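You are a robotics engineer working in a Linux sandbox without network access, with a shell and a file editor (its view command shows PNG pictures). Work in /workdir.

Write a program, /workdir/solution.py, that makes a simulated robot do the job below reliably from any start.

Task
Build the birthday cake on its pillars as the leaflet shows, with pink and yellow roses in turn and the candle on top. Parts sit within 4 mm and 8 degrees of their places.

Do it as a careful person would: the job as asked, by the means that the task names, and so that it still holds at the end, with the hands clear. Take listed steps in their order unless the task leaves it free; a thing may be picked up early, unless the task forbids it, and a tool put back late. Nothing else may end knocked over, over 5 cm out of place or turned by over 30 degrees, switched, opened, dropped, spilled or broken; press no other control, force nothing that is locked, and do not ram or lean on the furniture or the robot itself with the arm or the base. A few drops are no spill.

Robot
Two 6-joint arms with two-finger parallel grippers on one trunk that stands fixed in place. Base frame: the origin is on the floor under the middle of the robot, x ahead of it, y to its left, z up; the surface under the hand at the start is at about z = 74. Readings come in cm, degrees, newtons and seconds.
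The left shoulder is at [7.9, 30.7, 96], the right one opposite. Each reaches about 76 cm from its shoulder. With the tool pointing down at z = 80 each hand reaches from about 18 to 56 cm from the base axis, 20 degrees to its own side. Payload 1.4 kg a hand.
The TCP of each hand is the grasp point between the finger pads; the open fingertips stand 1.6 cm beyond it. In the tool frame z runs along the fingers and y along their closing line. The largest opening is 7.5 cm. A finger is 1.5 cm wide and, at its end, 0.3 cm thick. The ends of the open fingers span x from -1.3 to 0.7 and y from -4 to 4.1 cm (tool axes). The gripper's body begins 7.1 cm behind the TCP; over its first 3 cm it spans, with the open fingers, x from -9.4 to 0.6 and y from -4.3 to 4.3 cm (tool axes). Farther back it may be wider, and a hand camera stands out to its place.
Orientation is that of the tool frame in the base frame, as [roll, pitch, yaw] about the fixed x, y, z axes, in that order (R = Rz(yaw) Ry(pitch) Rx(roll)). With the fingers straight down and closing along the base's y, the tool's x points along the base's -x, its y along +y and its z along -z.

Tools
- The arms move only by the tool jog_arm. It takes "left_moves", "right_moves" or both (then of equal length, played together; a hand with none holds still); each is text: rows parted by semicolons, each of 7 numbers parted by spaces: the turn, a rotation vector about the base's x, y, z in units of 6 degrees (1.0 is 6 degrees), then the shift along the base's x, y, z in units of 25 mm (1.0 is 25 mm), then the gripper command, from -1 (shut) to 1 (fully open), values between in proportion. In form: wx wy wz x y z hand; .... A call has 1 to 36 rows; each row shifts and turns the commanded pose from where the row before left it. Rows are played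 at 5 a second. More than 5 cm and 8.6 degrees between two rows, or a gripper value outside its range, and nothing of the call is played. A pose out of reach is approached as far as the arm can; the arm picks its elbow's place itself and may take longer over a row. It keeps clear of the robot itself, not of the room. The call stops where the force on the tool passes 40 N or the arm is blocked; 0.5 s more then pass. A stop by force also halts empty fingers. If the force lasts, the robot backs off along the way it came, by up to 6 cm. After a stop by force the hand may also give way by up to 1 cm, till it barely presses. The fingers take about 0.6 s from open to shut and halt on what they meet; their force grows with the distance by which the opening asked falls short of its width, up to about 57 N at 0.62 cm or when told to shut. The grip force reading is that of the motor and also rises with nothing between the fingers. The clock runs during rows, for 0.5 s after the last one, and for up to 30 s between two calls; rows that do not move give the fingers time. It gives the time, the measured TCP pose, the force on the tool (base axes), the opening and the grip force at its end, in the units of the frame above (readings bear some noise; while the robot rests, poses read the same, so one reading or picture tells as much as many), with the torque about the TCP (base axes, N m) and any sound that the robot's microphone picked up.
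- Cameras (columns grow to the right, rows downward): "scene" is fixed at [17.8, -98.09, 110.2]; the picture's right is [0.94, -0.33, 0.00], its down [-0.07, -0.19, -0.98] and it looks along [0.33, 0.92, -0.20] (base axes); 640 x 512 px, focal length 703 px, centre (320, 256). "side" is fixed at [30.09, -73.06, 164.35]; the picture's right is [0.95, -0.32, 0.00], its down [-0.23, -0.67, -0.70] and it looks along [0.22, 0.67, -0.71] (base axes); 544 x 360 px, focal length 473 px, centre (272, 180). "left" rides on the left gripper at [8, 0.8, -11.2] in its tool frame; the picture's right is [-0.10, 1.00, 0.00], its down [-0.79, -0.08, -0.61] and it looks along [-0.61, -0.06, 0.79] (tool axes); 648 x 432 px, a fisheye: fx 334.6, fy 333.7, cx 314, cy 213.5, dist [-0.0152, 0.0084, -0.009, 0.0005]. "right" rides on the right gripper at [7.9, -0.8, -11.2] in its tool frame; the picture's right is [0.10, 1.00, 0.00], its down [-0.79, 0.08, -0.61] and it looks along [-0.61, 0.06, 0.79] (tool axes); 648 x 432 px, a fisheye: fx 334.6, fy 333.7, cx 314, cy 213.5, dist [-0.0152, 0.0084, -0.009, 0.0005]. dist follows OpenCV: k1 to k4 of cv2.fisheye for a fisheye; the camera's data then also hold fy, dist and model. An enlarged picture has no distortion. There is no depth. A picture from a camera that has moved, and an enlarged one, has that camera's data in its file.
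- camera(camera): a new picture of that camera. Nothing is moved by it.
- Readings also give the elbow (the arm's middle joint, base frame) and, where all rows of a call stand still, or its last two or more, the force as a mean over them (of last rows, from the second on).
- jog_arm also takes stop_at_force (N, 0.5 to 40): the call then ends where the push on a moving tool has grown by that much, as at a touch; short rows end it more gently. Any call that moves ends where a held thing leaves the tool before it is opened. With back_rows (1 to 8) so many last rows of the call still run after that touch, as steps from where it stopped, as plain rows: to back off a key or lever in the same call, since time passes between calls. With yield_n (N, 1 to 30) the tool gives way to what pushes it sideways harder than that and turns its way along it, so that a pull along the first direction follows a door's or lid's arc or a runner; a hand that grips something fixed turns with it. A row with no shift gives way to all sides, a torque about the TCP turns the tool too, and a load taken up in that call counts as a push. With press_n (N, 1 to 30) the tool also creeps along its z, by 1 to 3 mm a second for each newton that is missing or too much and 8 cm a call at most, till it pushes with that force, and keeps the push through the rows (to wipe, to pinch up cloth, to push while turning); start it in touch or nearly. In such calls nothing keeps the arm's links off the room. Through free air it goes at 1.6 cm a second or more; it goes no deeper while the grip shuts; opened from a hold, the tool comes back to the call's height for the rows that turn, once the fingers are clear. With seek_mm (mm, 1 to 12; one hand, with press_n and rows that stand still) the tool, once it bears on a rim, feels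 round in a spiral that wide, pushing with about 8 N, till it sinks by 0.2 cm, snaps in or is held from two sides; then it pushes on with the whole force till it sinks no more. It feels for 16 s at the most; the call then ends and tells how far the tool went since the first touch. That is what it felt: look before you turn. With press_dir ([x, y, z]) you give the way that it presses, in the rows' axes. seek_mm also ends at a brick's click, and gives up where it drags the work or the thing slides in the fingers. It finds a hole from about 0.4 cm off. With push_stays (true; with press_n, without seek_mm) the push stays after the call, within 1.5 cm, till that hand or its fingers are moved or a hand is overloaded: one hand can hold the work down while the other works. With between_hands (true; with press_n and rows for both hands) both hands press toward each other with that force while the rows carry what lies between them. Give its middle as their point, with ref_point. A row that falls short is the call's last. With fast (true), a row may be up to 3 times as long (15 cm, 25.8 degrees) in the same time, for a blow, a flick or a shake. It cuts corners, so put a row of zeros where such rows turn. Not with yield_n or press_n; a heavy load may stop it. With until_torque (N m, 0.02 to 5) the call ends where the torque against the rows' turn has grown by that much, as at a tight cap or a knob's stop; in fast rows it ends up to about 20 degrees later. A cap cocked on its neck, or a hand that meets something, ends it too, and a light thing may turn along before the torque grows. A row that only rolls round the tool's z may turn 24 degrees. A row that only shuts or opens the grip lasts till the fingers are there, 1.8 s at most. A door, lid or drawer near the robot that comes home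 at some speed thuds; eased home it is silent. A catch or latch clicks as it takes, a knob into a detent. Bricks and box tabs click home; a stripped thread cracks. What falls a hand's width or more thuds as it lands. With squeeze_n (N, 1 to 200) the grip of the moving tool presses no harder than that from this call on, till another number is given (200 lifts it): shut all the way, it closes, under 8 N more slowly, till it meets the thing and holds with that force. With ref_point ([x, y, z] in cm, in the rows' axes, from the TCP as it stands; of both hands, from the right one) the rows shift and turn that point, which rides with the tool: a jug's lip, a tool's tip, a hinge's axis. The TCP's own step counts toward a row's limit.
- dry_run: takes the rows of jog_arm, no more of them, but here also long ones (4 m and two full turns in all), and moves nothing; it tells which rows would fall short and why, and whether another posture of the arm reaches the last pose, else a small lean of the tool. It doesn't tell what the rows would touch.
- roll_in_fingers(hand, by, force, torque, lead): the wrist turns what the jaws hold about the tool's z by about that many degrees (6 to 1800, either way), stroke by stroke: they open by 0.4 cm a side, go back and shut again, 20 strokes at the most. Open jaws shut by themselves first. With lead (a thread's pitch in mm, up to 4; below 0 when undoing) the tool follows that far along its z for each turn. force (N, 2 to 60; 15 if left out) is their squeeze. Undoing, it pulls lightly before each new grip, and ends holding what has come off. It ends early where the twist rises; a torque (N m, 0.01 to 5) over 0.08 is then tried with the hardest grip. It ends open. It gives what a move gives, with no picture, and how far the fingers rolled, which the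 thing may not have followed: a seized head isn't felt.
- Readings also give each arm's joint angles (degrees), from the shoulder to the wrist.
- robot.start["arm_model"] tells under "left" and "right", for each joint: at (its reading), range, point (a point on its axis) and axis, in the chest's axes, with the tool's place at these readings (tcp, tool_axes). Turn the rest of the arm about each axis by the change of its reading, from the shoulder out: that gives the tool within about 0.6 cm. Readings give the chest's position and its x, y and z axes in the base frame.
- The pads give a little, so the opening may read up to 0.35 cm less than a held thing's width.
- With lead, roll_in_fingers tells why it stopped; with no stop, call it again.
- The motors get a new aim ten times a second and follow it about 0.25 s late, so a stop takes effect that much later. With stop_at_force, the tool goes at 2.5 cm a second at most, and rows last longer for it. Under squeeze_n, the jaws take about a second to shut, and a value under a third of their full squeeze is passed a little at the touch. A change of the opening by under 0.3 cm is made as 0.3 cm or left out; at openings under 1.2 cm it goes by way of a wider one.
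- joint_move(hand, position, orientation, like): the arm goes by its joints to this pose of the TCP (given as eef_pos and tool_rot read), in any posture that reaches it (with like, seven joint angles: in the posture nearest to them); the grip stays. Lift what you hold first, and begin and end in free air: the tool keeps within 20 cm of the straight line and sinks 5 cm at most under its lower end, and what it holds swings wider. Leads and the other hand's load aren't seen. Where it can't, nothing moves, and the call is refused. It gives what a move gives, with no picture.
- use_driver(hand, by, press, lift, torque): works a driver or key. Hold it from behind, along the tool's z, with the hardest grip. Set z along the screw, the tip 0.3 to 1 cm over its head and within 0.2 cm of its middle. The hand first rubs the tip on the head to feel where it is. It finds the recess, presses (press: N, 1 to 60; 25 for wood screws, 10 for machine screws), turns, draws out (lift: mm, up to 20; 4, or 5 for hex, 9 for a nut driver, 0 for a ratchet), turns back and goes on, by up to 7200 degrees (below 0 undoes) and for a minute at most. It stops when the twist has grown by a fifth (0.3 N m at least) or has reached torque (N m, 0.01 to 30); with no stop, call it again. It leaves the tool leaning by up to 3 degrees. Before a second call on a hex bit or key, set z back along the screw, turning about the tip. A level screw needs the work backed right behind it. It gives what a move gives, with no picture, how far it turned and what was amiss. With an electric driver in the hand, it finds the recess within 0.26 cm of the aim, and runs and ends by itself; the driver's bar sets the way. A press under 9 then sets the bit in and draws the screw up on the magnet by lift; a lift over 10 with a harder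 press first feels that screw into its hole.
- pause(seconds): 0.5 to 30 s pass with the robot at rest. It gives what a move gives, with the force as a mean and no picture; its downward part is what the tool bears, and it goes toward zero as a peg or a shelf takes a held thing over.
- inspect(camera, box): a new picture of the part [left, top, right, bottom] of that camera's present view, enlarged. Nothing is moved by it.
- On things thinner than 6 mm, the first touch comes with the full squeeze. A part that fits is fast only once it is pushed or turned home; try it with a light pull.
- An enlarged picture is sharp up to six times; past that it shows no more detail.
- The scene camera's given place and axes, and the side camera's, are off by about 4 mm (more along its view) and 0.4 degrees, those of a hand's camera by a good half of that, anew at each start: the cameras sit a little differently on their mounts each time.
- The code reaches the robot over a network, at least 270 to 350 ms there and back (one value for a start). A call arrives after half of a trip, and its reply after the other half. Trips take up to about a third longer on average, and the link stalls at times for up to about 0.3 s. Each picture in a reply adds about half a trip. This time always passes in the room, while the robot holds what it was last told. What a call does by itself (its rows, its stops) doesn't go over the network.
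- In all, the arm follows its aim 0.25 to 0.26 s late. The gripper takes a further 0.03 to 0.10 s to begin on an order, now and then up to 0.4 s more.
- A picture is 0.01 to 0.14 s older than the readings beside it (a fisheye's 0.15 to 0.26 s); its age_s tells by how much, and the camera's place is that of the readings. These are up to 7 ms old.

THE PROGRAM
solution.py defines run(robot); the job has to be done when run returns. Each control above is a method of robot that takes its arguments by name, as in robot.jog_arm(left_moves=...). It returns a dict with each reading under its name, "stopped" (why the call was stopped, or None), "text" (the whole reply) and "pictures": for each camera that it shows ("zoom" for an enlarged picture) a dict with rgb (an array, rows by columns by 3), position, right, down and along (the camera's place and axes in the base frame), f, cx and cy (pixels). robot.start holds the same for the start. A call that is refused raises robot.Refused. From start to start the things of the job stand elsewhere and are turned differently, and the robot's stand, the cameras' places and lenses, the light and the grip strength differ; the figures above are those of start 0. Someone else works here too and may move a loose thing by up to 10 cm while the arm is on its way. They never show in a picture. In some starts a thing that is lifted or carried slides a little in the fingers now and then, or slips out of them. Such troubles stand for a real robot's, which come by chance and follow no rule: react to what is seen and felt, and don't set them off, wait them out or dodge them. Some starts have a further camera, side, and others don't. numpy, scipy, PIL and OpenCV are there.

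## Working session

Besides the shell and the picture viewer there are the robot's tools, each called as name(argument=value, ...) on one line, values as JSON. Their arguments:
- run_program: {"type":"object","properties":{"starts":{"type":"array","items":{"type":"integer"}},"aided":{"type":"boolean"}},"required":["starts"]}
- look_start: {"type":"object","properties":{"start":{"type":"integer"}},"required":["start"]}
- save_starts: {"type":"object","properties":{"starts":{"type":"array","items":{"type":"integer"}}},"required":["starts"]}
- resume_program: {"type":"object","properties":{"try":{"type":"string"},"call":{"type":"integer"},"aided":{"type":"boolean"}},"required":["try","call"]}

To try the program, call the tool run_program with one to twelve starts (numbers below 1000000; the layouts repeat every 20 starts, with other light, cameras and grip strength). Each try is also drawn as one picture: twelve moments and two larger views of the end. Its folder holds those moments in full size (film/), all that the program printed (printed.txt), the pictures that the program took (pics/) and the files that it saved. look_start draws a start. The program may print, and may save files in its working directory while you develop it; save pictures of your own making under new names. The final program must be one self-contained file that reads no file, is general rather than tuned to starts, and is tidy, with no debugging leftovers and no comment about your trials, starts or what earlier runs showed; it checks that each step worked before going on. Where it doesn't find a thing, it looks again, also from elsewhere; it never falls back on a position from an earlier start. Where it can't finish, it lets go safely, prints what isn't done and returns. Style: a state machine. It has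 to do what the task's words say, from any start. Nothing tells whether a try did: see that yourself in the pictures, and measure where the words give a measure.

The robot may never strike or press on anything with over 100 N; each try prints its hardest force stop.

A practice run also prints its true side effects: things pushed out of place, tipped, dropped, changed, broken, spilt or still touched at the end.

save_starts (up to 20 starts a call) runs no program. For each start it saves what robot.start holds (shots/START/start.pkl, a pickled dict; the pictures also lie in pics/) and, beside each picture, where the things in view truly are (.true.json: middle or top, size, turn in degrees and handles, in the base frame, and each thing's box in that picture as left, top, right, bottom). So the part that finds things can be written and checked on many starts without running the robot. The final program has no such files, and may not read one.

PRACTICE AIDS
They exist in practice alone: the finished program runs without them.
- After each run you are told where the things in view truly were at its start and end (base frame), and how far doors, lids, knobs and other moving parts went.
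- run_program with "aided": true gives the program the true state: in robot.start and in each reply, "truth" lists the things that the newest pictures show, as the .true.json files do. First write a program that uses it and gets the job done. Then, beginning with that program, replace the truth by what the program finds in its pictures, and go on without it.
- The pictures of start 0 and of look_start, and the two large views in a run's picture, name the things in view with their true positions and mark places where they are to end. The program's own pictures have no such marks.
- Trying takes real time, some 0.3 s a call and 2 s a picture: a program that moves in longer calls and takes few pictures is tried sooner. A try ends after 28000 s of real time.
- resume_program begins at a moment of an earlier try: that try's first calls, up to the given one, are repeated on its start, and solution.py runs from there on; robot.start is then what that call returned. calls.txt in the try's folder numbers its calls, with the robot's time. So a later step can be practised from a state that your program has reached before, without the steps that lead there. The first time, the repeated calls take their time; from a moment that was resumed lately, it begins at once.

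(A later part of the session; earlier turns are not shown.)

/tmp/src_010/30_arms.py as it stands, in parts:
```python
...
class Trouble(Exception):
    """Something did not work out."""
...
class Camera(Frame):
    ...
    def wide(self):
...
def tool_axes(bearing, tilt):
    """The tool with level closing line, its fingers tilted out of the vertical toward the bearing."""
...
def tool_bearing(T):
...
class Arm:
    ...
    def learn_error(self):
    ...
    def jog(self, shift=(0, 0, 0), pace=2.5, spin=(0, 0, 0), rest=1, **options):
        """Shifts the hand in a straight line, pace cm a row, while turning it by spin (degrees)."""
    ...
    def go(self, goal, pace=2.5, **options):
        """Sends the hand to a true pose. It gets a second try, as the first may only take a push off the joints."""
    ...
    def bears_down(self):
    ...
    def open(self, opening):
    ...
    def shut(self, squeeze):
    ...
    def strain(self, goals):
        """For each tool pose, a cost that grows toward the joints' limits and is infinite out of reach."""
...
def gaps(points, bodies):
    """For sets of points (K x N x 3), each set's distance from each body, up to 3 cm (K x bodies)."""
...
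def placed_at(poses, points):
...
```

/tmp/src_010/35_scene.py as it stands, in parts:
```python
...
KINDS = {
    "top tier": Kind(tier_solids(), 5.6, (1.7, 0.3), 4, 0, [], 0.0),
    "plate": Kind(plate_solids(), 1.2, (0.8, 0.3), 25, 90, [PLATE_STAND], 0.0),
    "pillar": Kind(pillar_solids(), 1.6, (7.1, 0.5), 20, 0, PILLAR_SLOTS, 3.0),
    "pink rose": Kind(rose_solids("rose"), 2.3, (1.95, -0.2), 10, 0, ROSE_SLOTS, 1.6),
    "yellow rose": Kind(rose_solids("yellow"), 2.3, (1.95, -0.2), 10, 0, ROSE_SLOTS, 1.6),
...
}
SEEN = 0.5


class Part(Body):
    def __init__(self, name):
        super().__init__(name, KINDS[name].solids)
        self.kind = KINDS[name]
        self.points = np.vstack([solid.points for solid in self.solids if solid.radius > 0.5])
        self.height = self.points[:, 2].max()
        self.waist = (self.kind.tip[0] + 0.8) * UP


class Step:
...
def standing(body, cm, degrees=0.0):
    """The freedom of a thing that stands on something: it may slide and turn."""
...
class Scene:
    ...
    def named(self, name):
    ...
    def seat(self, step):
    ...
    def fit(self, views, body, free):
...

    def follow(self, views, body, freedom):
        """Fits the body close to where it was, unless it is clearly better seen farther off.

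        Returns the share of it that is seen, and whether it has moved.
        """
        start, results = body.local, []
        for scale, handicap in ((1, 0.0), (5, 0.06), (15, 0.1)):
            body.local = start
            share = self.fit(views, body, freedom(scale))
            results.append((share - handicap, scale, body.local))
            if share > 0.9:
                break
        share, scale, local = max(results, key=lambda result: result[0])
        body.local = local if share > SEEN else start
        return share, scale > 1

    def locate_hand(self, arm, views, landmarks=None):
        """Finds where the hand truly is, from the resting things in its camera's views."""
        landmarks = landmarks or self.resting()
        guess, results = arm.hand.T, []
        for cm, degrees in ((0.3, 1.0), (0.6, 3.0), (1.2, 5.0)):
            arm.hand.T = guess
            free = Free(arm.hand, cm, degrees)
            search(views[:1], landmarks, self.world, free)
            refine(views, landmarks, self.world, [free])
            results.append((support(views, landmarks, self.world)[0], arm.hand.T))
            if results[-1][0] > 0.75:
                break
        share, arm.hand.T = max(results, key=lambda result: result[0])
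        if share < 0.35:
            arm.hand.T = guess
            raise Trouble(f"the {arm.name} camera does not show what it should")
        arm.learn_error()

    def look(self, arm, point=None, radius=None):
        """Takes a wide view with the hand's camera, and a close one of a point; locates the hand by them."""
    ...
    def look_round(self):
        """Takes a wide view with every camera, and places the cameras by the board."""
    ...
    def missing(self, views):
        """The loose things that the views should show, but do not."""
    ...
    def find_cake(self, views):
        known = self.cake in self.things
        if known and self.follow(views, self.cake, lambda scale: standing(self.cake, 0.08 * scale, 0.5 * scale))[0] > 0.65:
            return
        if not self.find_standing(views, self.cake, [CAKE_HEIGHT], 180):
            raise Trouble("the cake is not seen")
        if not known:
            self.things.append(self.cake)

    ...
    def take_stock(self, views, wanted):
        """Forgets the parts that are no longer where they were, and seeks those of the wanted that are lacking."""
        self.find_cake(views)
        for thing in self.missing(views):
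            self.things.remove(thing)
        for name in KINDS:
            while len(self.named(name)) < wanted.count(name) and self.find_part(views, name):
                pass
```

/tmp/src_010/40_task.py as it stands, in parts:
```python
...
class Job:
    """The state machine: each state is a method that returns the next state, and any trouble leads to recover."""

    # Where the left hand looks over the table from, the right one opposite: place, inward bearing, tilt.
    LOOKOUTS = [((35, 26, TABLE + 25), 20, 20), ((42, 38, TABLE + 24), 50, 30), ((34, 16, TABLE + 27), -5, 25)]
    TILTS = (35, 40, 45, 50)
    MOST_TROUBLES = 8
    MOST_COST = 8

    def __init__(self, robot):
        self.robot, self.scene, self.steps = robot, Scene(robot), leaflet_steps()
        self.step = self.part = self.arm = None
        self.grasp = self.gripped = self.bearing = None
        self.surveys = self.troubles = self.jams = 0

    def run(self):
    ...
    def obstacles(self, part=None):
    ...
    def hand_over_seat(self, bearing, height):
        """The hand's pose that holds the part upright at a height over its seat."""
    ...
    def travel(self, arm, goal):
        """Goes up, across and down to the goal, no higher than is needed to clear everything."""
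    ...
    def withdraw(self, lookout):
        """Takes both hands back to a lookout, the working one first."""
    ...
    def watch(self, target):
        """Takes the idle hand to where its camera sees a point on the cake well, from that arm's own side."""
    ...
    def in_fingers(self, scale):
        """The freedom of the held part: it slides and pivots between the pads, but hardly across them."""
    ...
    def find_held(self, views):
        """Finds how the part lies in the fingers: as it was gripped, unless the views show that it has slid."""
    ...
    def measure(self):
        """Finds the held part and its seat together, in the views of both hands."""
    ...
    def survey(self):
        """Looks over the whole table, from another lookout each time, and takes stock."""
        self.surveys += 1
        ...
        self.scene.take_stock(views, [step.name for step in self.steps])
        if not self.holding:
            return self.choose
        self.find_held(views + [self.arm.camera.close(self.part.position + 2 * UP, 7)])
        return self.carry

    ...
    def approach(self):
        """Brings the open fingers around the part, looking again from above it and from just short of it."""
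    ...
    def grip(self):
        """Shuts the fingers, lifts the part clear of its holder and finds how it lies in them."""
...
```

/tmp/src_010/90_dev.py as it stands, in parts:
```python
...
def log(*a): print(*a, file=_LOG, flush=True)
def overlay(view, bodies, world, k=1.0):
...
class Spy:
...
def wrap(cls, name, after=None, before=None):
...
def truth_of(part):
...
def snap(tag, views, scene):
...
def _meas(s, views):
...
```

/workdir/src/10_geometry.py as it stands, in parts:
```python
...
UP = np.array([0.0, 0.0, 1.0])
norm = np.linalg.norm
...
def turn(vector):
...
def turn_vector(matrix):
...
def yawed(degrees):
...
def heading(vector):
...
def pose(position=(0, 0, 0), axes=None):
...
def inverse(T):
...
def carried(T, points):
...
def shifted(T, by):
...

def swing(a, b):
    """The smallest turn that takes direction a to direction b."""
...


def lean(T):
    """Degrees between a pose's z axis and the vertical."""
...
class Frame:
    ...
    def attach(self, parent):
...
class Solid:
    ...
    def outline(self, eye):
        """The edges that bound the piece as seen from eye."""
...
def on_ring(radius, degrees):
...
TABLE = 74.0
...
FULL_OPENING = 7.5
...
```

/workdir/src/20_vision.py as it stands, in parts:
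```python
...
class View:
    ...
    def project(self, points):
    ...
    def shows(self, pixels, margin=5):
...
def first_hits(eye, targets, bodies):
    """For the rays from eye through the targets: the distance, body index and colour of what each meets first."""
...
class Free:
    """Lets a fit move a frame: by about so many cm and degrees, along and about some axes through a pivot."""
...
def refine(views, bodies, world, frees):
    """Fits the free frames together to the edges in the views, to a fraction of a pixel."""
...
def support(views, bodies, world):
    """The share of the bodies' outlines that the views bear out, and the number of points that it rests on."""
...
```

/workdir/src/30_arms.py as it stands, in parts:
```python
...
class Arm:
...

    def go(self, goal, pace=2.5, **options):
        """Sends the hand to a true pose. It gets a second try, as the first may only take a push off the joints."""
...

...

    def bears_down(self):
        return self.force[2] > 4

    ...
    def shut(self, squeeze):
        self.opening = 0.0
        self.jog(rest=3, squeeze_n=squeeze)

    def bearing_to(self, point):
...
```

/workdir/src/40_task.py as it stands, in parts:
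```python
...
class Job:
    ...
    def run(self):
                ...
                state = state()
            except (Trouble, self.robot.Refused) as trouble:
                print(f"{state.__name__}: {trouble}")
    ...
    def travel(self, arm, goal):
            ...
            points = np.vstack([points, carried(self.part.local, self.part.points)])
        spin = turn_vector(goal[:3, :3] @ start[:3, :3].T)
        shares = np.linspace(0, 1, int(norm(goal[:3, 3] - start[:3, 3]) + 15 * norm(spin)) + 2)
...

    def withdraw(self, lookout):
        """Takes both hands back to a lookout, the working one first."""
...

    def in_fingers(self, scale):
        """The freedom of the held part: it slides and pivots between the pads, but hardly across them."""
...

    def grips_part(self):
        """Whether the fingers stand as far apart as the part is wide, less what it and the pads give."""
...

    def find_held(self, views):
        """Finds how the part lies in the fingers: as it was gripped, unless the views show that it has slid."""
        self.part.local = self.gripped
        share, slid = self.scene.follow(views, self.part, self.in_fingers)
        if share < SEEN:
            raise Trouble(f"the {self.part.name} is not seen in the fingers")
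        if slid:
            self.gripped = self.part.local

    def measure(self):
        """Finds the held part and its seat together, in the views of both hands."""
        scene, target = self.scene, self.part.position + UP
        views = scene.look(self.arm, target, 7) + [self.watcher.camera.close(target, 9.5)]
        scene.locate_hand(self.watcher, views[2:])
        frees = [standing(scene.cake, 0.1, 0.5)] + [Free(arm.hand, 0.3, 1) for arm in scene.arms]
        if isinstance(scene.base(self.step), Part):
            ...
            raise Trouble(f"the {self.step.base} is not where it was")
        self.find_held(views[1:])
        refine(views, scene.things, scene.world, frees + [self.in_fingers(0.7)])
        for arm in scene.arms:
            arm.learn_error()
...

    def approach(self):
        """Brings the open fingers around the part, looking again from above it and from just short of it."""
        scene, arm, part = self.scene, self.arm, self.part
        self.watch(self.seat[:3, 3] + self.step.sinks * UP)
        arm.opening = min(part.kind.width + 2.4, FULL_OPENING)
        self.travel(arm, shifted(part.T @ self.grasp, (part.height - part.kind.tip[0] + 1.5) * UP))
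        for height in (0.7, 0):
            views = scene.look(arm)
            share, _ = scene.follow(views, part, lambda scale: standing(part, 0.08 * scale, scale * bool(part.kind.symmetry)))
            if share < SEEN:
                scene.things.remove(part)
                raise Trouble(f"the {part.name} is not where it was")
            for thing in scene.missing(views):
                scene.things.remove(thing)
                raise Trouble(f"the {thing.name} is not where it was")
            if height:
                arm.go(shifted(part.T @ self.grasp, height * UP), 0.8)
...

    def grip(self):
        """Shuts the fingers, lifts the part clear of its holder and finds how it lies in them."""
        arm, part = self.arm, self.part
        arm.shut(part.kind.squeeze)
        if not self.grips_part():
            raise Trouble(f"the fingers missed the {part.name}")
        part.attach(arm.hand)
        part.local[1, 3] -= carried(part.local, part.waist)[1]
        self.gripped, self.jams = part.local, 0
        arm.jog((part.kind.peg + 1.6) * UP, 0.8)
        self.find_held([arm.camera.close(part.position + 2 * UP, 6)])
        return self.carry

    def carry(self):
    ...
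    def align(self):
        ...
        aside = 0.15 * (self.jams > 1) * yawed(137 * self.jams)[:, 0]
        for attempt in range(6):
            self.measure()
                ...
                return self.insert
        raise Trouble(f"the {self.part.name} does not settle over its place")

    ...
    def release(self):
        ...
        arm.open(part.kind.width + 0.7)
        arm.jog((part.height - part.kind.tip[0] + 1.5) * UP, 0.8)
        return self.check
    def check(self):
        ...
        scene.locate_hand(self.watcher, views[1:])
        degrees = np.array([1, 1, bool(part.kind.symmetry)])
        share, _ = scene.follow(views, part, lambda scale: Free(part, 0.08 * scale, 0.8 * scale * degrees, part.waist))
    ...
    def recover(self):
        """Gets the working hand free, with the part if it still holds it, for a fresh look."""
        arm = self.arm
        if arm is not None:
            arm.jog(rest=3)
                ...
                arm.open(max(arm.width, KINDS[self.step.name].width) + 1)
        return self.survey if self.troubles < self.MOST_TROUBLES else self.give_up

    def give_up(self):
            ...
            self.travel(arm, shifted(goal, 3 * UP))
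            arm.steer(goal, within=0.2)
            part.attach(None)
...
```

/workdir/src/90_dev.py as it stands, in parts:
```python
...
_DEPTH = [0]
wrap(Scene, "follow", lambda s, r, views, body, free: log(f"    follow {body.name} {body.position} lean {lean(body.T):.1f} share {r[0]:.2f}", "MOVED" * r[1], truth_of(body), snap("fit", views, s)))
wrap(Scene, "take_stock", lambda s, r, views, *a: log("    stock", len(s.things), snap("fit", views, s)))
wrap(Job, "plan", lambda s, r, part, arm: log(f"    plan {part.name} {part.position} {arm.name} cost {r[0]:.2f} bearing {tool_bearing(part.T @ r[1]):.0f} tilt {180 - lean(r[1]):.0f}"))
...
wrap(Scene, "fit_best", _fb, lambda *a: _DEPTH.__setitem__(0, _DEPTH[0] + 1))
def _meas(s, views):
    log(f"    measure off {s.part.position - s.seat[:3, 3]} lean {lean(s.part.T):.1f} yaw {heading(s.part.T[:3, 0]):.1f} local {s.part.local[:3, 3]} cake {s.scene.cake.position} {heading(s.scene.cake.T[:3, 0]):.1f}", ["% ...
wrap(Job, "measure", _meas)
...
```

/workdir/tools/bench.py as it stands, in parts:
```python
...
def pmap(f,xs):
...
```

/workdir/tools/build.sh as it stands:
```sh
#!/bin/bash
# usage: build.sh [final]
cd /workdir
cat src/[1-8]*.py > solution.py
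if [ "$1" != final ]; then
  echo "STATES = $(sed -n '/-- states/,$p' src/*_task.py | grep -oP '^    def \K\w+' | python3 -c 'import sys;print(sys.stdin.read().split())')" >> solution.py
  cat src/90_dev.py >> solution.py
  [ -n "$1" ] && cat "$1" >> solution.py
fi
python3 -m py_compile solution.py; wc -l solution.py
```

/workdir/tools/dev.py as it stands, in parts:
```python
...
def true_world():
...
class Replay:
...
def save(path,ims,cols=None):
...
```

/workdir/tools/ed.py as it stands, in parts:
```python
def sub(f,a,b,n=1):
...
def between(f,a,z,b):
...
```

```bash
cd /workdir && cat > /tmp/p.py <<'E'
exec(open('/workdir/tools/ed.py').read())
# ---- arms
between('a','    def go(self','    def bears_down','''    def go(self, goal, pace=2.5):
        """Sends the hand to a true pose. It gets a second try, as the first may only take a push off the joints."""
        for _ in range(2):
            spin = np.degrees(turn_vector(goal[:3, :3] @ self.hand.T[:3, :3].T))
            self.jog(goal[:3, 3] - self.hand.position, pace, spin)
            if norm(self.force) > 10:
                self.jog(self.hand.position - goal[:3, 3])
                raise Trouble(f"the {self.name} hand met something")
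            if norm(goal[:3, 3] - self.hand.position) < 0.8:
                return
        raise Trouble(f"the {self.name} hand did not get to its place")

    def steer(self, goal, within, point=(0, 0, 0)):
        """Moves a short way to a true pose, and works off what the joints' friction leaves at a point of the hand."""
        self.go(goal, 0.5)
        for gain in (0.6, 0.4, 0.3, 0.5, 0.3, 0.5):
            miss = carried(goal, point) - carried(self.hand.T, point)
            if norm(miss * (1, 1, 0.5)) < within or self.bears_down():
                return
            self.jog(gain * miss, rest=0)

''')
sub('a','''        self.opening = 0.0
        self.jog(rest=3, squeeze_n=squeeze)
''','''        """Shuts the fingers and waits until they stand still."""
        self.opening = 0.0
        for _ in range(6):
            before = self.width
            self.jog(rest=2, squeeze_n=squeeze)
            if before - self.width < 0.1:
                return
''')
# ---- scene
sub('s','SEEN = 0.5','''
# A thing counts as seen where the pictures bear out this share of its outline.
SEEN = 0.6''')
between('s','    def follow(self','    def locate_hand','''    def fit_near(self, views, body, free):
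        """Fits the body close to where it should be. Returns whether it is seen there; if not, it stays as it was."""
        before = body.local
        seen = self.fit(views, body, free) > SEEN and norm(free.spent) < 4
        if not seen:
            body.local = before
        return seen

''')
sub('s','if results[-1][0] > 0.75:','if results[-1][0] > 0.8:')
sub('s','''        if share < 0.35:
            arm.hand.T = guess''','''        if share < 0.4:
            arm.hand.T = guess''')
sub('s','self.follow(views, self.cake, lambda scale: standing(self.cake, 0.08 * scale, 0.5 * scale))[0] > 0.65','self.fit_near(views, self.cake, standing(self.cake, 0.3, 2))')
# ---- task
sub('t','except (Trouble, self.robot.Refused) as trouble','except (Trouble, self.robot.Refused, ValueError) as trouble')
between('t','        spin = turn_vector(goal[:3, :3] @ start','    def withdraw','''        lowest = min(start[2, 3], goal[2, 3])
        for floor in np.arange(lowest, lowest + 35, 0.7):
            ends = [shifted(T, max(floor - T[2, 3], 0) * UP) for T in (start, goal)]
            if np.all(gaps(placed_at(line_between(*ends), points), self.obstacles()) > 1.2):
                break
        else:
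            raise Trouble(f"the {arm.name} hand has no free way")
        corners = [T for T, end in zip(ends, (start, goal)) if T[2, 3] > end[2, 3]]
        for T in corners + [goal]:
            arm.go(T)

''')
sub('g','''def swing(a, b):''','''def line_between(A, B):
    """Poses on the straight way from A to B, about a centimetre apart."""
    shift, spin = B[:3, 3] - A[:3, 3], turn_vector(B[:3, :3] @ A[:3, :3].T)
    shares = np.linspace(0, 1, int(norm(shift) + 15 * norm(spin)) + 2)
    return np.array([pose(A[:3, 3] + s * shift, turn(s * spin) @ A[:3, :3]) for s in shares])


def swing(a, b):''')
between('t','    def in_fingers(self','    def grips_part','')
between('t','    def find_held(self','    def measure','''    def find_held(self, views):
        """Finds how the part lies in the fingers: it may slide and pivot between the pads, but hardly across them.

        Returns that freedom, for further fits.
        """
        part = self.part
        part.local = self.gripped
        axis, across = part.T[:3, 2], self.arm.hand.T[:3, 1]
        free = Free(part, (0.45, 0.08, 0.45), (0.7, 6, 5 * bool(part.kind.symmetry)), part.waist,
                    np.array([np.cross(across, axis), across, axis]).T)
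        if not self.scene.fit_near(views, part, free):
            raise Trouble(f"the {part.name} is not seen in the fingers")
        return free

''')
sub('t','''        self.find_held(views[1:])
        refine(views, scene.things, scene.world, frees + [self.in_fingers(0.7)])
''','''        frees.append(self.find_held(views[1:]))
        refine(views, scene.things, scene.world, frees)
''')
between('t','    def approach(self','    def grip(self','''    def approach(self):
        """Brings the open fingers around the part, looking again from above it and from just short of it."""
        arm, part = self.arm, self.part
        self.watch(self.seat[:3, 3] + self.step.sinks * UP)
        arm.opening = min(part.kind.width + 2.4, FULL_OPENING)
        # From right above a tall part, the camera would see too little of the board.
        back = max(part.height - 4.5, 0) * yawed(tool_bearing(part.T @ self.grasp))[:, 0]
        self.travel(arm, shifted(part.T @ self.grasp, part.clear - back))
        self.sight_part()
        self.travel(arm, shifted(part.T @ self.grasp, part.clear))
        arm.go(shifted(part.T @ self.grasp, 0.7 * UP), 0.8)
        self.sight_part()
        arm.steer(part.T @ self.grasp, 0.1)
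        return self.grip

''')
sub('t','''    def grips_part(self):''','''    def sight_part(self):
        """Locates the hand and the part that it reaches for, and makes sure that nothing in view has been moved."""
        scene, part = self.scene, self.part
        views = scene.look(self.arm)
        free = standing(part, 0.08 if part.kind.peg else 0.4, 3 * bool(part.kind.symmetry))
        gone = scene.missing(views) if scene.fit_near(views, part, free) else [part]
        if gone:
            scene.things.remove(gone[0])
            raise Trouble(f"the {gone[0].name} is not where it was")

    def grips_part(self):''')
sub('s','''        self.waist = (self.kind.tip[0] + 0.8) * UP
''','''        self.waist = (self.kind.tip[0] + 0.8) * UP
        self.clear = (self.height - self.kind.tip[0] + 1.8) * UP
''')
sub('s','''class Part(Body):
''','''class Part(Body):
    """waist is the point between the pads; clear is the rise from the grasp that takes the fingers off the part."""

''')
sub('t','arm.jog((part.height - part.kind.tip[0] + 1.5) * UP, 0.8)','arm.jog(part.clear, 0.8)')
between('t','        for attempt in range(6):','        raise Trouble(f"the {self.part.name} does not settle','''        most_lean = min(7 / self.step.sinks, 2.5)
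        for attempt in range(6):
            self.measure()
            off = norm((self.part.position - self.seat[:3, 3] - aside)[:2])
            settled = attempt and off < 0.2 and lean(self.part.T) < most_lean + 0.3 * attempt
            if off > 0.07 or not settled:
                goal = shifted(self.hand_over_seat(self.bearing, self.step.sinks + 0.4), aside)
                self.arm.steer(goal, 0.07, self.part.local[:3, 3])
            if settled:
                return self.insert
''')
between('t','        degrees = np.array([1, 1, bool','            scene.things.remove(part)\n            raise Trouble(f"the {part.name} is not seen in its place','''        free = Free(part, (0.2, 0.2, 0.4), (2, 2, 2 * bool(part.kind.symmetry)), part.waist)
        if not scene.fit_near(views, part, free):
''')
between('t','        arm = self.arm\n        if arm is not None:','        return self.survey if self.troubles','''        arm, part = self.arm, self.part
        if self.holding:
            arm.shut(part.kind.squeeze)
            if arm.width < 0.3:
                if norm((part.position - self.seat[:3, 3])[:2]) < 0.4:
                    return self.release
                self.scene.things.remove(part)
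                part.attach(None)
        if arm is not None and arm.opening == 0 and not self.holding:
            arm.open(max(arm.width, part.kind.width) + 1)
''')
sub('t','arm.steer(goal, within=0.2)','arm.steer(goal, 0.2)')
sub('t','''            arm.learn_error()
        return views
''','''            arm.learn_error()
''')
# ---- dev
between('d','wrap(Scene, "follow"','wrap(Scene, "take_stock"','''_V = []
def _fn(s, r, views, body, free):
    _V[:] = views; log(f"    near {body.name} {body.position} lean {lean(body.T):.1f} share %.2f/%d spent {norm(free.spent):.1f}" % support(views, [body], s.world), "" if r else "UNSEEN", truth_of(body), snap("fit", views, s))
wrap(Scene, "fit_near", _fn)
''')
sub('d','def _meas(s, views):\n','def _meas(s, _):\n    views = _V\n')
sub('d',', snap("measure", views, s.scene))',')')
E
python3 /tmp/p.py && tools/build.sh && cat > /tmp/b3.py <<'E'
# first survey of each recorded run
exec(open('/workdir/tools/bench.py').read())
def one(run):
    rb=Replay(run);job=Job(rb);L=[]
    old=job.scene.fit_best
    def fb(v,b,p,f):
        r=old(v,b,p,f);L.append((b.name,r));return r
    job.scene.fit_best=fb
    job.survey()
    out=run+f' n={len(job.scene.things)} '
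    for n in ['board','cake']+list(KINDS):
        a=np.array([r for k,r in L if k==n]);out+=f"{n.split()[0][:5]} {a[a>SEEN].min():.2f}/{max(list(a[a<=SEEN])+[0]):.2f} "
    return out+str(job.scene.cake.position-job.scene.board.position)+' %.1f'%heading(job.scene.cake.T[:3,0])
print('\n'.join(pmap(one,[os.path.basename(d) for d in sorted(glob.glob(f'/workdir/runs/{sys.argv[1]}_*'))])))
E
export OMP_NUM_THREADS=1 OPENBLAS_NUM_THREADS=1; python3 /tmp/b3.py 010
```

```text
1429 solution.pymultiprocessing.pool.RemoteTraceback: 
"""
Traceback (most recent call last):
  File "/tmp/b3.py", line 9, in one
    job.survey()
    ~~~~~~~~~~^^
  File "/workdir/src/40_task.py", line 193, in survey
    self.scene.take_stock(views, [step.name for step in self.steps])
    ~~~~~~~~~~~~~~~~~~~~~^^^^^^^^^^^^^^^^^^^^^^^^^^^^^^^^^^^^^^^^^^^
  File "/workdir/src/35_scene.py", line 212, in take_stock
    self.find_cake(views)
    ~~~~~~~~~~~~~~^^^^^^^
  File "/workdir/src/35_scene.py", line 191, in find_cake
    raise Trouble("the cake is not seen")
Trouble: the cake is not seen
"""

The above exception was the direct cause of the following exception:

Traceback (most recent call last):
  File "/tmp/b3.py", line 14, in <module>
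    print('\n'.join(pmap(one,[os.path.basename(d) for d in sorted(glob.glob(f'/workdir/runs/{sys.argv[1]}_*'))])))
                    ~~~~^^^^^^^^^^^^^^^^^^^^^^^^^^^^^^^^^^^^^^^^^^^^^^^^^^^^^^^^^^^^^^^^^^^^^^^^^^^^^^^^^^^^^^^^
  File "<string>", line 48, in pmap
Trouble: the cake is not seen
```

```bash
cd /workdir && python3 - <<'E'
s=open('/tmp/b3.py').read()
s=s.replace("    job.survey()\n","    try:job.survey()\n    except Trouble as e:return run+str(e)+str(L)+str(job.scene.cake.position)+str(heading(job.scene.cake.T[:3,0]))\n")
open('/tmp/b3.py','w').write(s)
E
export OMP_NUM_THREADS=1 OPENBLAS_NUM_THREADS=1; python3 /tmp/b3.py 010
```

```text
010_start0 n=15 board 0.81/0.00 cake 0.77/0.00 top 0.99/0.00 plate 0.93/0.00 pilla 0.64/0.00 pink 0.78/0.00 yello 0.83/0.00 candl 0.95/0.00 [-2.1  -0.02  7.21] -0.9
010_start10 n=15 board 0.78/0.00 cake 0.82/0.00 top 0.98/0.00 plate 0.89/0.00 pilla 0.69/0.00 pink 0.89/0.00 yello 0.91/0.00 candl 0.91/0.00 [-2.1  -0.    7.22] -0.6
010_start13 n=15 board 0.81/0.00 cake 0.69/0.00 top 0.95/0.00 plate 0.93/0.00 pilla 0.61/0.00 pink 0.89/0.00 yello 0.95/0.00 candl 0.86/0.00 [-2.11  0.01  7.22] -0.1
010_start14 n=15 board 0.84/0.00 cake 0.67/0.00 top 0.92/0.00 plate 0.90/0.00 pilla 0.77/0.00 pink 0.93/0.00 yello 0.99/0.00 candl 0.92/0.00 [-2.07  0.03  7.21] -0.6
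010_start15 n=15 board 0.82/0.00 cake 0.70/0.00 top 0.95/0.00 plate 0.94/0.00 pilla 0.68/0.00 pink 0.88/0.02 yello 0.89/0.00 candl 0.86/0.00 [-2.05 -0.    7.2 ] -0.1
010_start16 n=15 board 0.81/0.00 cake 0.77/0.00 top 0.97/0.00 plate 0.93/0.00 pilla 0.73/0.00 pink 0.92/0.00 yello 0.92/0.00 candl 0.92/0.00 [-2.08 -0.    7.21] -0.3
010_start17 n=15 board 0.78/0.00 cake 0.78/0.00 top 0.89/0.00 plate 0.98/0.00 pilla 0.75/0.00 pink 0.92/0.00 yello 0.93/0.00 candl 0.95/0.00 [-2.07  0.    7.2 ] -0.3
010_start18 n=15 board 0.82/0.00 cake 0.77/0.00 top 0.95/0.00 plate 0.91/0.00 pilla 0.68/0.00 pink 0.95/0.00 yello 0.92/0.00 candl 0.97/0.00 [-2.07  0.04  7.2 ] -0.8
010_start19 n=15 board 0.79/0.00 cake 0.79/0.00 top 0.92/0.00 plate 0.97/0.00 pilla 0.67/0.00 pink 0.90/0.00 yello 0.93/0.00 candl 0.91/0.00 [-2.1   0.01  7.22] 0.1
010_start3 n=14 board 0.84/0.00 cake 0.83/0.00 top 0.98/0.00 plate 0.97/0.00 pilla 0.77/0.54 pink 0.93/0.00 yello 0.91/0.00 candl 0.93/0.00 [-2.1   0.02  7.22] 0.2
010_start30 n=15 board 0.72/0.00 cake 0.80/0.00 top 0.97/0.00 plate 0.95/0.00 pilla 0.75/0.00 pink 0.82/0.00 yello 0.86/0.00 candl 0.93/0.00 [-2.05  0.01  7.22] -0.2
010_start6the cake is not seen[('board', np.float64(0.8527131782945736)), ('cake', np.float64(0.1680327868852459)), ('cake', np.float64(0.20242914979757085))][51.67 -9.21 82.18]-73.94800103897447
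```

```bash
cd /workdir && cat > /tmp/t.py <<'E'
exec(open('/workdir/tools/bench.py').read())
ims=[]
for run in ('010_start3','010_start6'):
    rb=Replay(run);job=Job(rb);sc=job.scene;job.withdraw(job.LOOKOUTS[0]);views=sc.look_round()
    W=true_world();D=sc.board.T@inverse(W[0].T)
    for b in W:b.T=D@b.T
    W=W+[a.hand for a in sc.arms]
    print(run,[[('%.2f/%d'%support([v],[b],W)) for v in views] for b in W[1:6]])
    ims+=[overlay(v,W[:-2],W,1.3,v.camera.parent is not None) for v in (views[0],views[-2],views[-1])]
save('/tmp/a.png',ims,3)
E
python3 /tmp/t.py
```

```text
010_start3 [['0.92/83', '0.69/16', '0.84/55', '0.70/50'], ['0.00/0', '0.78/9', '0.46/26', '0.00/0'], ['1.00/3', '0.88/8', '0.00/0', '0.88/8'], ['0.65/34', '0.71/7', '0.00/0', '1.00/25'], ['0.97/33', '0.82/11', '1.00/2', '0.00/0']]
010_start6 [['0.74/81', '1.00/2', '0.94/51', '0.73/44'], ['0.92/13', '0.33/6', '0.72/25', '0.00/0'], ['0.77/13', '0.50/6', '1.00/2', '1.00/1'], ['0.85/33', '0.77/13', '0.00/0', '0.58/24'], ['0.92/36', '0.78/9', '0.00/0', '0.00/0']]
```

View /tmp/a.png

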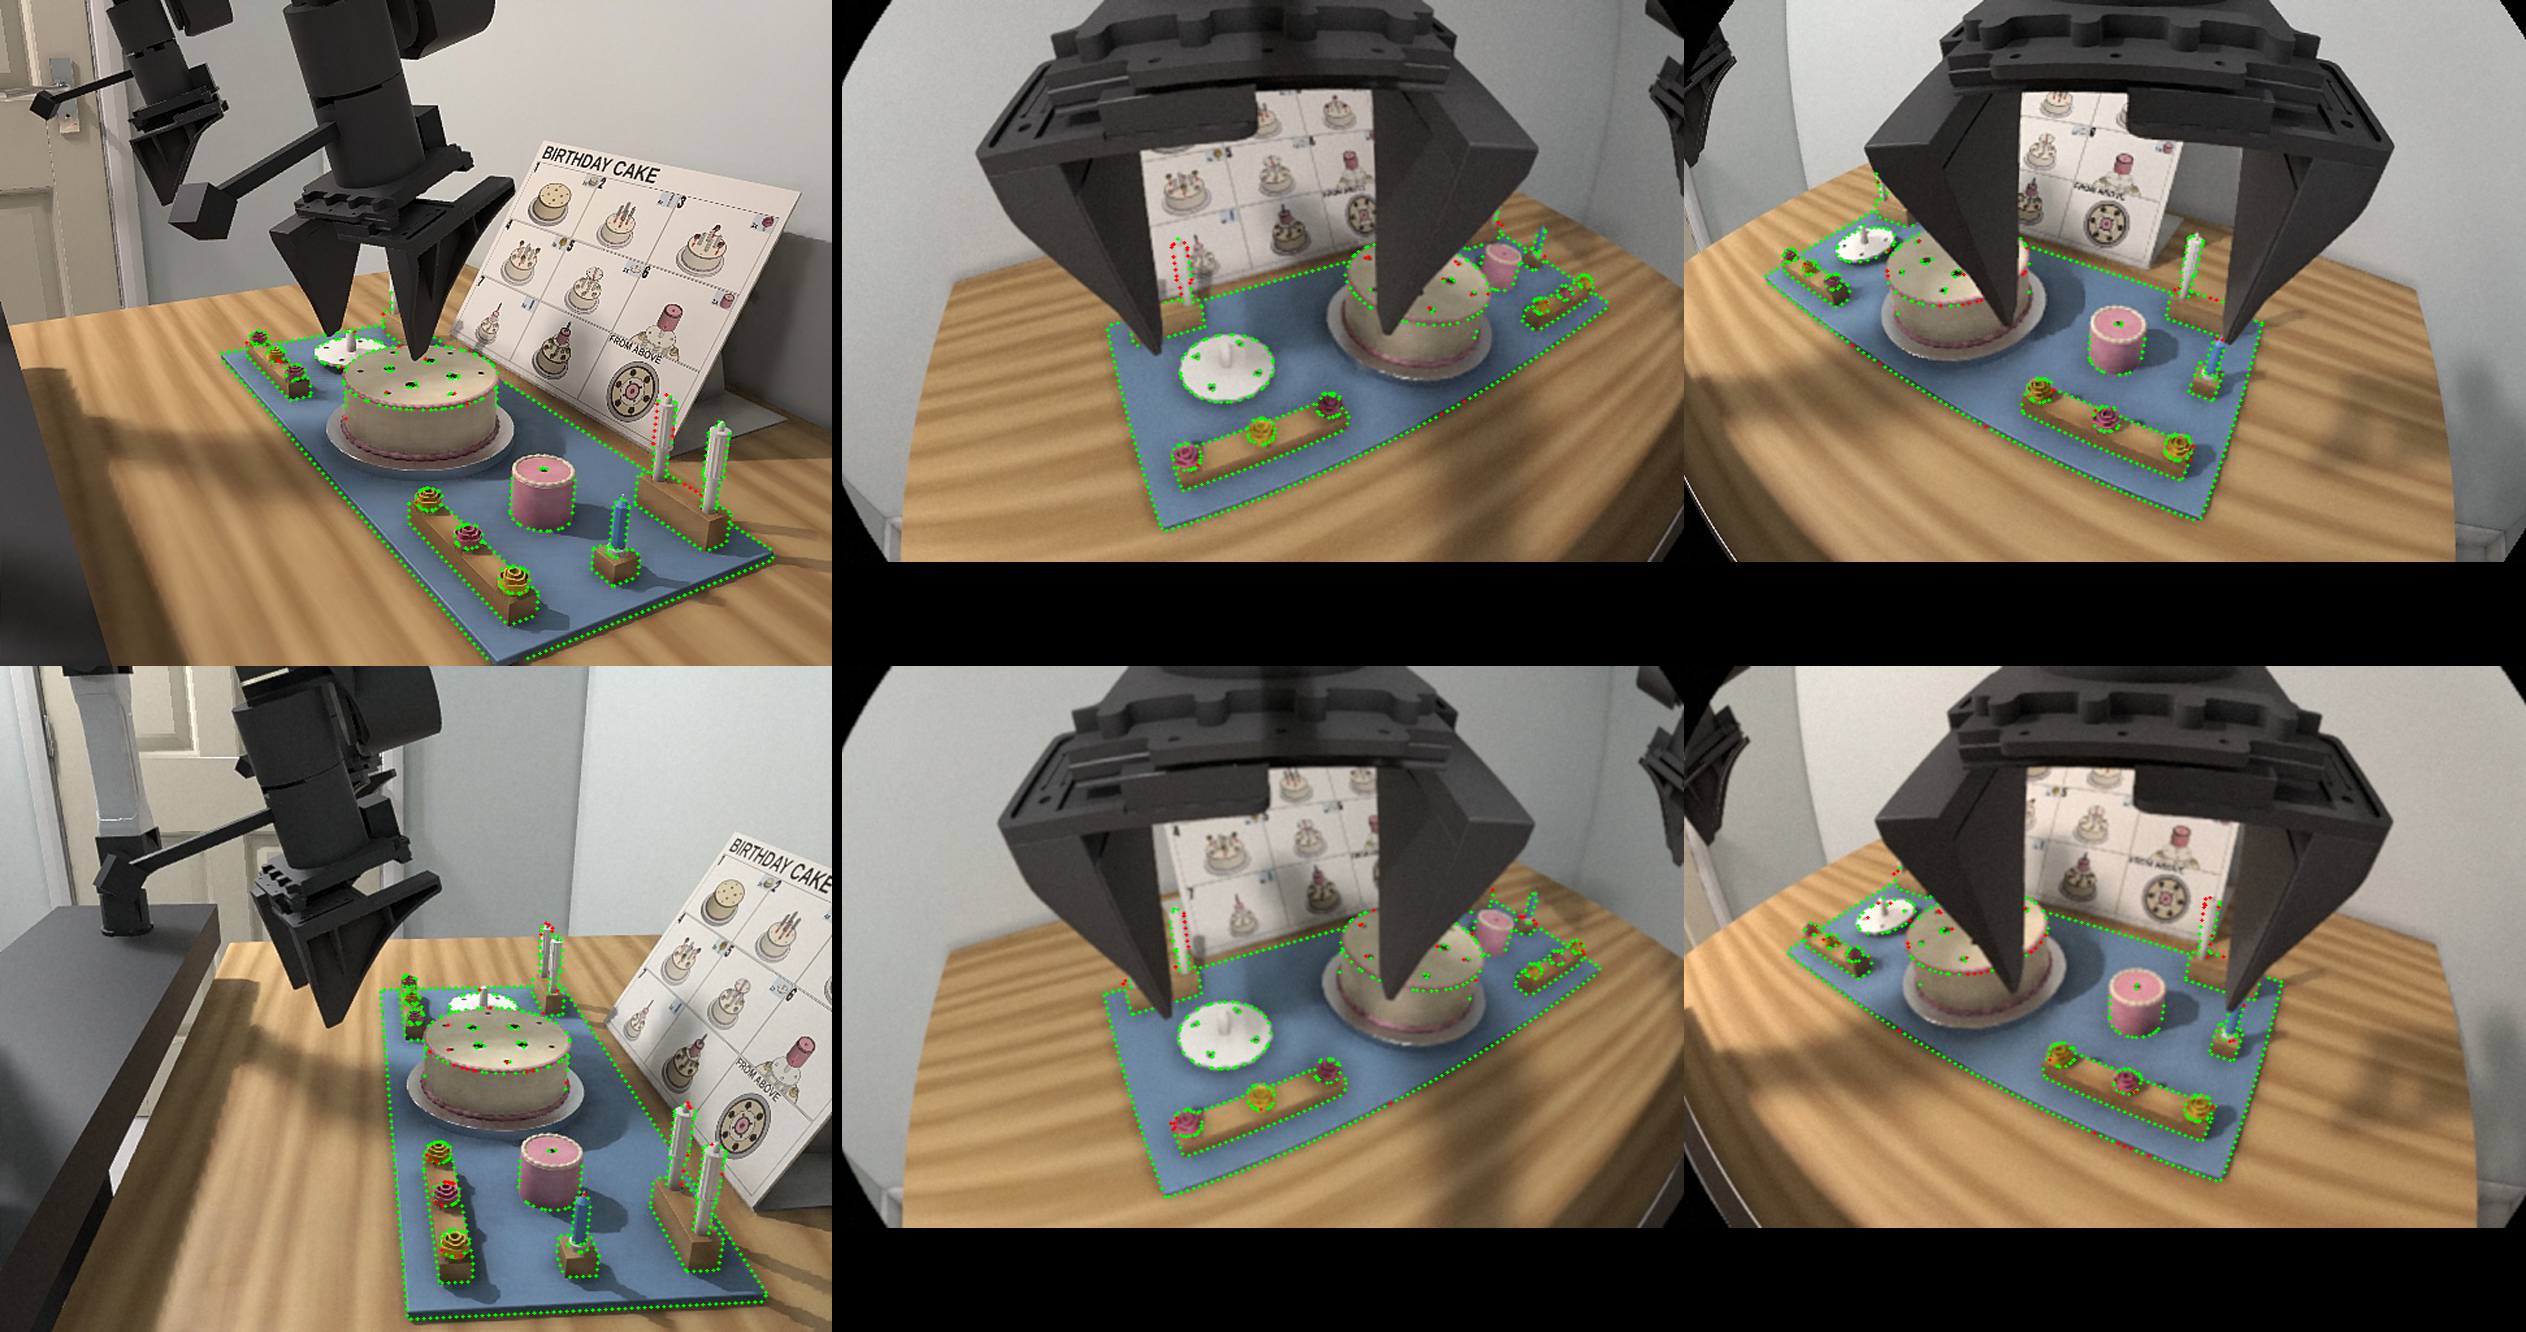

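```bash
cd /workdir && cat > /tmp/t.py <<'E'
exec(open('/workdir/tools/bench.py').read())
rb=Replay('010_start3');job=Job(rb);sc=job.scene
W=true_world();arm=sc.arms[0];v=arm.camera.first
groups={'cake':carried(W[1].T,np.array([(*a,z) for a in on_ring(8.4,range(0,360,30)) for z in (0.1,)]+[(0,0,.1)])),
 'pil':np.array([(65.3,y,z) for y in(23,29) for z in(79,82,85)]),'far':np.array([(65.3,y,z) for y in(-23,-29) for z in(79,82,85)]),
 'rose':np.array([(45.3,y,78.6) for y in(16,22.5,29)]),'loose':np.array([(55.3+dx,19+dy,79.5) for dx in(-8,0,8) for dy in(-7,0,9)]),
 'corner':np.array([(41.3,33,75),(69.3,33,75),(41.3,10,75),(41.3,-10,75)])}
rng=np.random.default_rng(0);errs=[turn(np.radians(rng.normal(size=3)*2.5)) for _ in range(4)]
P=np.vstack(list(groups.values()));cuts=np.cumsum([0]+[len(g) for g in groups.values()])
C=list(itertools.product((26,30,34,38,42),(14,20,26,32,38,44),(20,25,30),(-10,5,20,35,50),(20,28,36,44)))
G=np.array([pose((x,y,74+z),tool_axes(-b,t)) for x,y,z,b,t in C]);st=arm.strain(G);out=[]
for c,g,s in zip(C,G,st):
    if s>.5:continue
    vis=0
    for e in errs:
        arm.hand.T=g@pose((0,0,0),e);eye=arm.camera.position
        vis=vis+(v.shows(v.project(P),10)&(first_hits(eye,P,[arm.hand])[0]>100))/len(errs)
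    r=np.array([vis[a:b].mean() for a,b in zip(cuts,cuts[1:])]);out.append((r@(2,2,.7,1.5,1.5,1),c,r,s))
out.sort(key=lambda o:-o[0])
for o in out[:12]:print(o)
for f in (lambda c:c[1]>=38,lambda c:c[1]<=20,lambda c:c[1]==26 and c[0]>=30):
    print()
    for o in [o for o in out if f(o[1])][:5]:print(o)
E
python3 /tmp/t.py | sed 's/np.float64//g'
```

```text
((8.7), (26, 14, 20, -10, 44), array([1., 1., 1., 1., 1., 1.]), (0.032022466597776356))
((8.7), (26, 14, 25, -10, 36), array([1., 1., 1., 1., 1., 1.]), (0.014148356065703645))
((8.7), (26, 14, 25, -10, 44), array([1., 1., 1., 1., 1., 1.]), (0.013876850888406886))
((8.7), (26, 14, 30, -10, 28), array([1., 1., 1., 1., 1., 1.]), (0.16286919299029917))
((8.7), (26, 14, 30, -10, 36), array([1., 1., 1., 1., 1., 1.]), (0.07624660637112331))
((8.7), (26, 20, 20, -10, 44), array([1., 1., 1., 1., 1., 1.]), (0.08403730350787479))
((8.7), (26, 20, 25, -10, 36), array([1., 1., 1., 1., 1., 1.]), (0.018933957251300995))
((8.7), (26, 20, 25, -10, 44), array([1., 1., 1., 1., 1., 1.]), (0.026147010423140535))
((8.7), (26, 20, 30, -10, 28), array([1., 1., 1., 1., 1., 1.]), (0.10876359218005187))
((8.7), (26, 20, 30, -10, 36), array([1., 1., 1., 1., 1., 1.]), (0.04605898969285395))
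((8.7), (26, 26, 20, 5, 44), array([1., 1., 1., 1., 1., 1.]), (0.19943656755311978))
((8.7), (26, 26, 30, -10, 28), array([1., 1., 1., 1., 1., 1.]), (0.07496910606044463))

((8.7), (26, 38, 20, 5, 44), array([1., 1., 1., 1., 1., 1.]), (0.12662681398896686))
((8.7), (26, 38, 25, 5, 36), array([1., 1., 1., 1., 1., 1.]), (0.022064992791772004))
((8.7), (26, 38, 25, 5, 44), array([1., 1., 1., 1., 1., 1.]), (0.03614580531689664))
((8.7), (26, 38, 25, 20, 44), array([1., 1., 1., 1., 1., 1.]), (0.02714906664582433))
((8.7), (26, 38, 30, 5, 36), array([1., 1., 1., 1., 1., 1.]), (0.02872293828137025))

((8.7), (26, 14, 20, -10, 44), array([1., 1., 1., 1., 1., 1.]), (0.032022466597776356))
((8.7), (26, 14, 25, -10, 36), array([1., 1., 1., 1., 1., 1.]), (0.014148356065703645))
((8.7), (26, 14, 25, -10, 44), array([1., 1., 1., 1., 1., 1.]), (0.013876850888406886))
((8.7), (26, 14, 30, -10, 28), array([1., 1., 1., 1., 1., 1.]), (0.16286919299029917))
((8.7), (26, 14, 30, -10, 36), array([1., 1., 1., 1., 1., 1.]), (0.07624660637112331))

((8.7), (30, 26, 30, 5, 28), array([1., 1., 1., 1., 1., 1.]), (0.024488889004474247))
((8.670833333333334), (30, 26, 30, -10, 28), array([1.  , 1.  , 0.96, 1.  , 1.  , 1.  ]), (0.033363488533242815))
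((8.623076923076923), (34, 26, 30, 5, 20), array([0.96, 1.  , 1.  , 1.  , 1.  , 1.  ]), (0.07533279775278506))
((8.616666666666667), (30, 26, 30, -10, 20), array([1.  , 1.  , 1.  , 1.  , 0.94, 1.  ]), (0.12678123622960277))
((8.6125), (30, 26, 25, -10, 28), array([1.  , 1.  , 0.88, 1.  , 1.  , 1.  ]), (0.011198281853648741))
```

```bash
cd /workdir && sed -i 's/itertools.product((26,30,34,38,42),(14,20,26,32,38,44),(20,25,30),(-10,5,20,35,50),(20,28,36,44))/itertools.product((30,33,36),(14,20,26,34,42),(20,25,30,33),(-10,0,10,25,40),(22,28,34,40,46))/; s/out\[:12\]/out[:8]/' /tmp/t.py; python3 /tmp/t.py | sed 's/np.float64//g' | cut -c1-110
```

```text
((8.7), (30, 14, 20, -10, 46), array([1., 1., 1., 1., 1., 1.]), (0.027988808200917002))
((8.7), (30, 14, 20, 0, 46), array([1., 1., 1., 1., 1., 1.]), (0.04536576109505492))
((8.7), (30, 14, 33, -10, 28), array([1., 1., 1., 1., 1., 1.]), (0.31679176289862415))
((8.7), (30, 20, 20, -10, 40), array([1., 1., 1., 1., 1., 1.]), (0.04416626628475631))
((8.7), (30, 20, 25, -10, 34), array([1., 1., 1., 1., 1., 1.]), (0.00997298061050398))
((8.7), (30, 20, 25, 0, 34), array([1., 1., 1., 1., 1., 1.]), (0.010840370695557815))
((8.7), (30, 20, 30, -10, 22), array([1., 1., 1., 1., 1., 1.]), (0.12234295898956318))
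((8.7), (30, 20, 30, -10, 28), array([1., 1., 1., 1., 1., 1.]), (0.048399367036580716))

((8.7), (30, 42, 25, 10, 34), array([1., 1., 1., 1., 1., 1.]), (0.008682141899523663))
((8.7), (30, 42, 25, 10, 40), array([1., 1., 1., 1., 1., 1.]), (0.01121372316654791))
((8.7), (30, 42, 30, 10, 28), array([1., 1., 1., 1., 1., 1.]), (0.05620629146045272))
((8.7), (30, 42, 30, 10, 34), array([1., 1., 1., 1., 1., 1.]), (0.02378829526804778))
((8.7), (30, 42, 33, 10, 28), array([1., 1., 1., 1., 1., 1.]), (0.21301641500476243))

((8.7), (30, 14, 20, -10, 46), array([1., 1., 1., 1., 1., 1.]), (0.027988808200917002))
((8.7), (30, 14, 20, 0, 46), array([1., 1., 1., 1., 1., 1.]), (0.04536576109505492))
((8.7), (30, 14, 33, -10, 28), array([1., 1., 1., 1., 1., 1.]), (0.31679176289862415))
((8.7), (30, 20, 20, -10, 40), array([1., 1., 1., 1., 1., 1.]), (0.04416626628475631))
((8.7), (30, 20, 25, -10, 34), array([1., 1., 1., 1., 1., 1.]), (0.00997298061050398))

((8.7), (30, 26, 20, 0, 40), array([1., 1., 1., 1., 1., 1.]), (0.0905269314685988))
((8.7), (30, 26, 25, 0, 34), array([1., 1., 1., 1., 1., 1.]), (0.015446926522253287))
((8.7), (30, 26, 30, -10, 22), array([1., 1., 1., 1., 1., 1.]), (0.09015784427096903))
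((8.7), (30, 26, 30, 0, 22), array([1., 1., 1., 1., 1., 1.]), (0.07377455372211236))
((8.7), (30, 26, 30, 0, 28), array([1., 1., 1., 1., 1., 1.]), (0.025982013955060758))
```

```bash
cd /workdir && cat > /tmp/p.py <<'E'
exec(open('/workdir/tools/ed.py').read())
sub('s','SEEN = 0.6','SEEN = 0.5')
sub('t','[((35, 26, TABLE + 25), 20, 20), ((42, 38, TABLE + 24), 50, 30), ((34, 16, TABLE + 27), -5, 25)]','[((30, 26, TABLE + 27), 0, 33), ((31, 42, TABLE + 25), 12, 38), ((30, 16, TABLE + 22), -8, 42)]')
sub('t','''        self.surveys = self.troubles = self.jams = 0
''','''        self.lookouts = itertools.cycle(self.LOOKOUTS)
        self.troubles = self.jams = 0
''')
between('t','        """Looks over the whole table, from another','        if not self.holding:\n            return self.choose','''        """Looks over the whole table, from one lookout after another until every part is found."""
        for lookout in itertools.islice(self.lookouts, len(self.LOOKOUTS)):
            self.withdraw(lookout)
            views = self.scene.look_round()
            if self.scene.take_stock(views, [step.name for step in self.steps]):
                break
''')
between('s','        """Forgets the parts that are no longer','        self.find_cake(views)','''        """Forgets the parts that are no longer where they were, and seeks those of the wanted that are lacking.

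        Returns whether all are there.
        """
''')
s=open('/workdir/src/35_scene.py').read().rstrip('\n')+'\n        return all(len(self.named(name)) == wanted.count(name) for name in KINDS)\n';open('/workdir/src/35_scene.py','w').write(s)
E
python3 /tmp/p.py; cat > /tmp/x.py <<'E'
def run(robot):
    job = Job(Spy(robot))
    for l in job.LOOKOUTS:
        job.withdraw(l)
        [c.wide() for c in job.scene.fixed + [a.camera for a in job.scene.arms]]
E
tools/build.sh /tmp/x.py
```

```text
1440 solution.py
```

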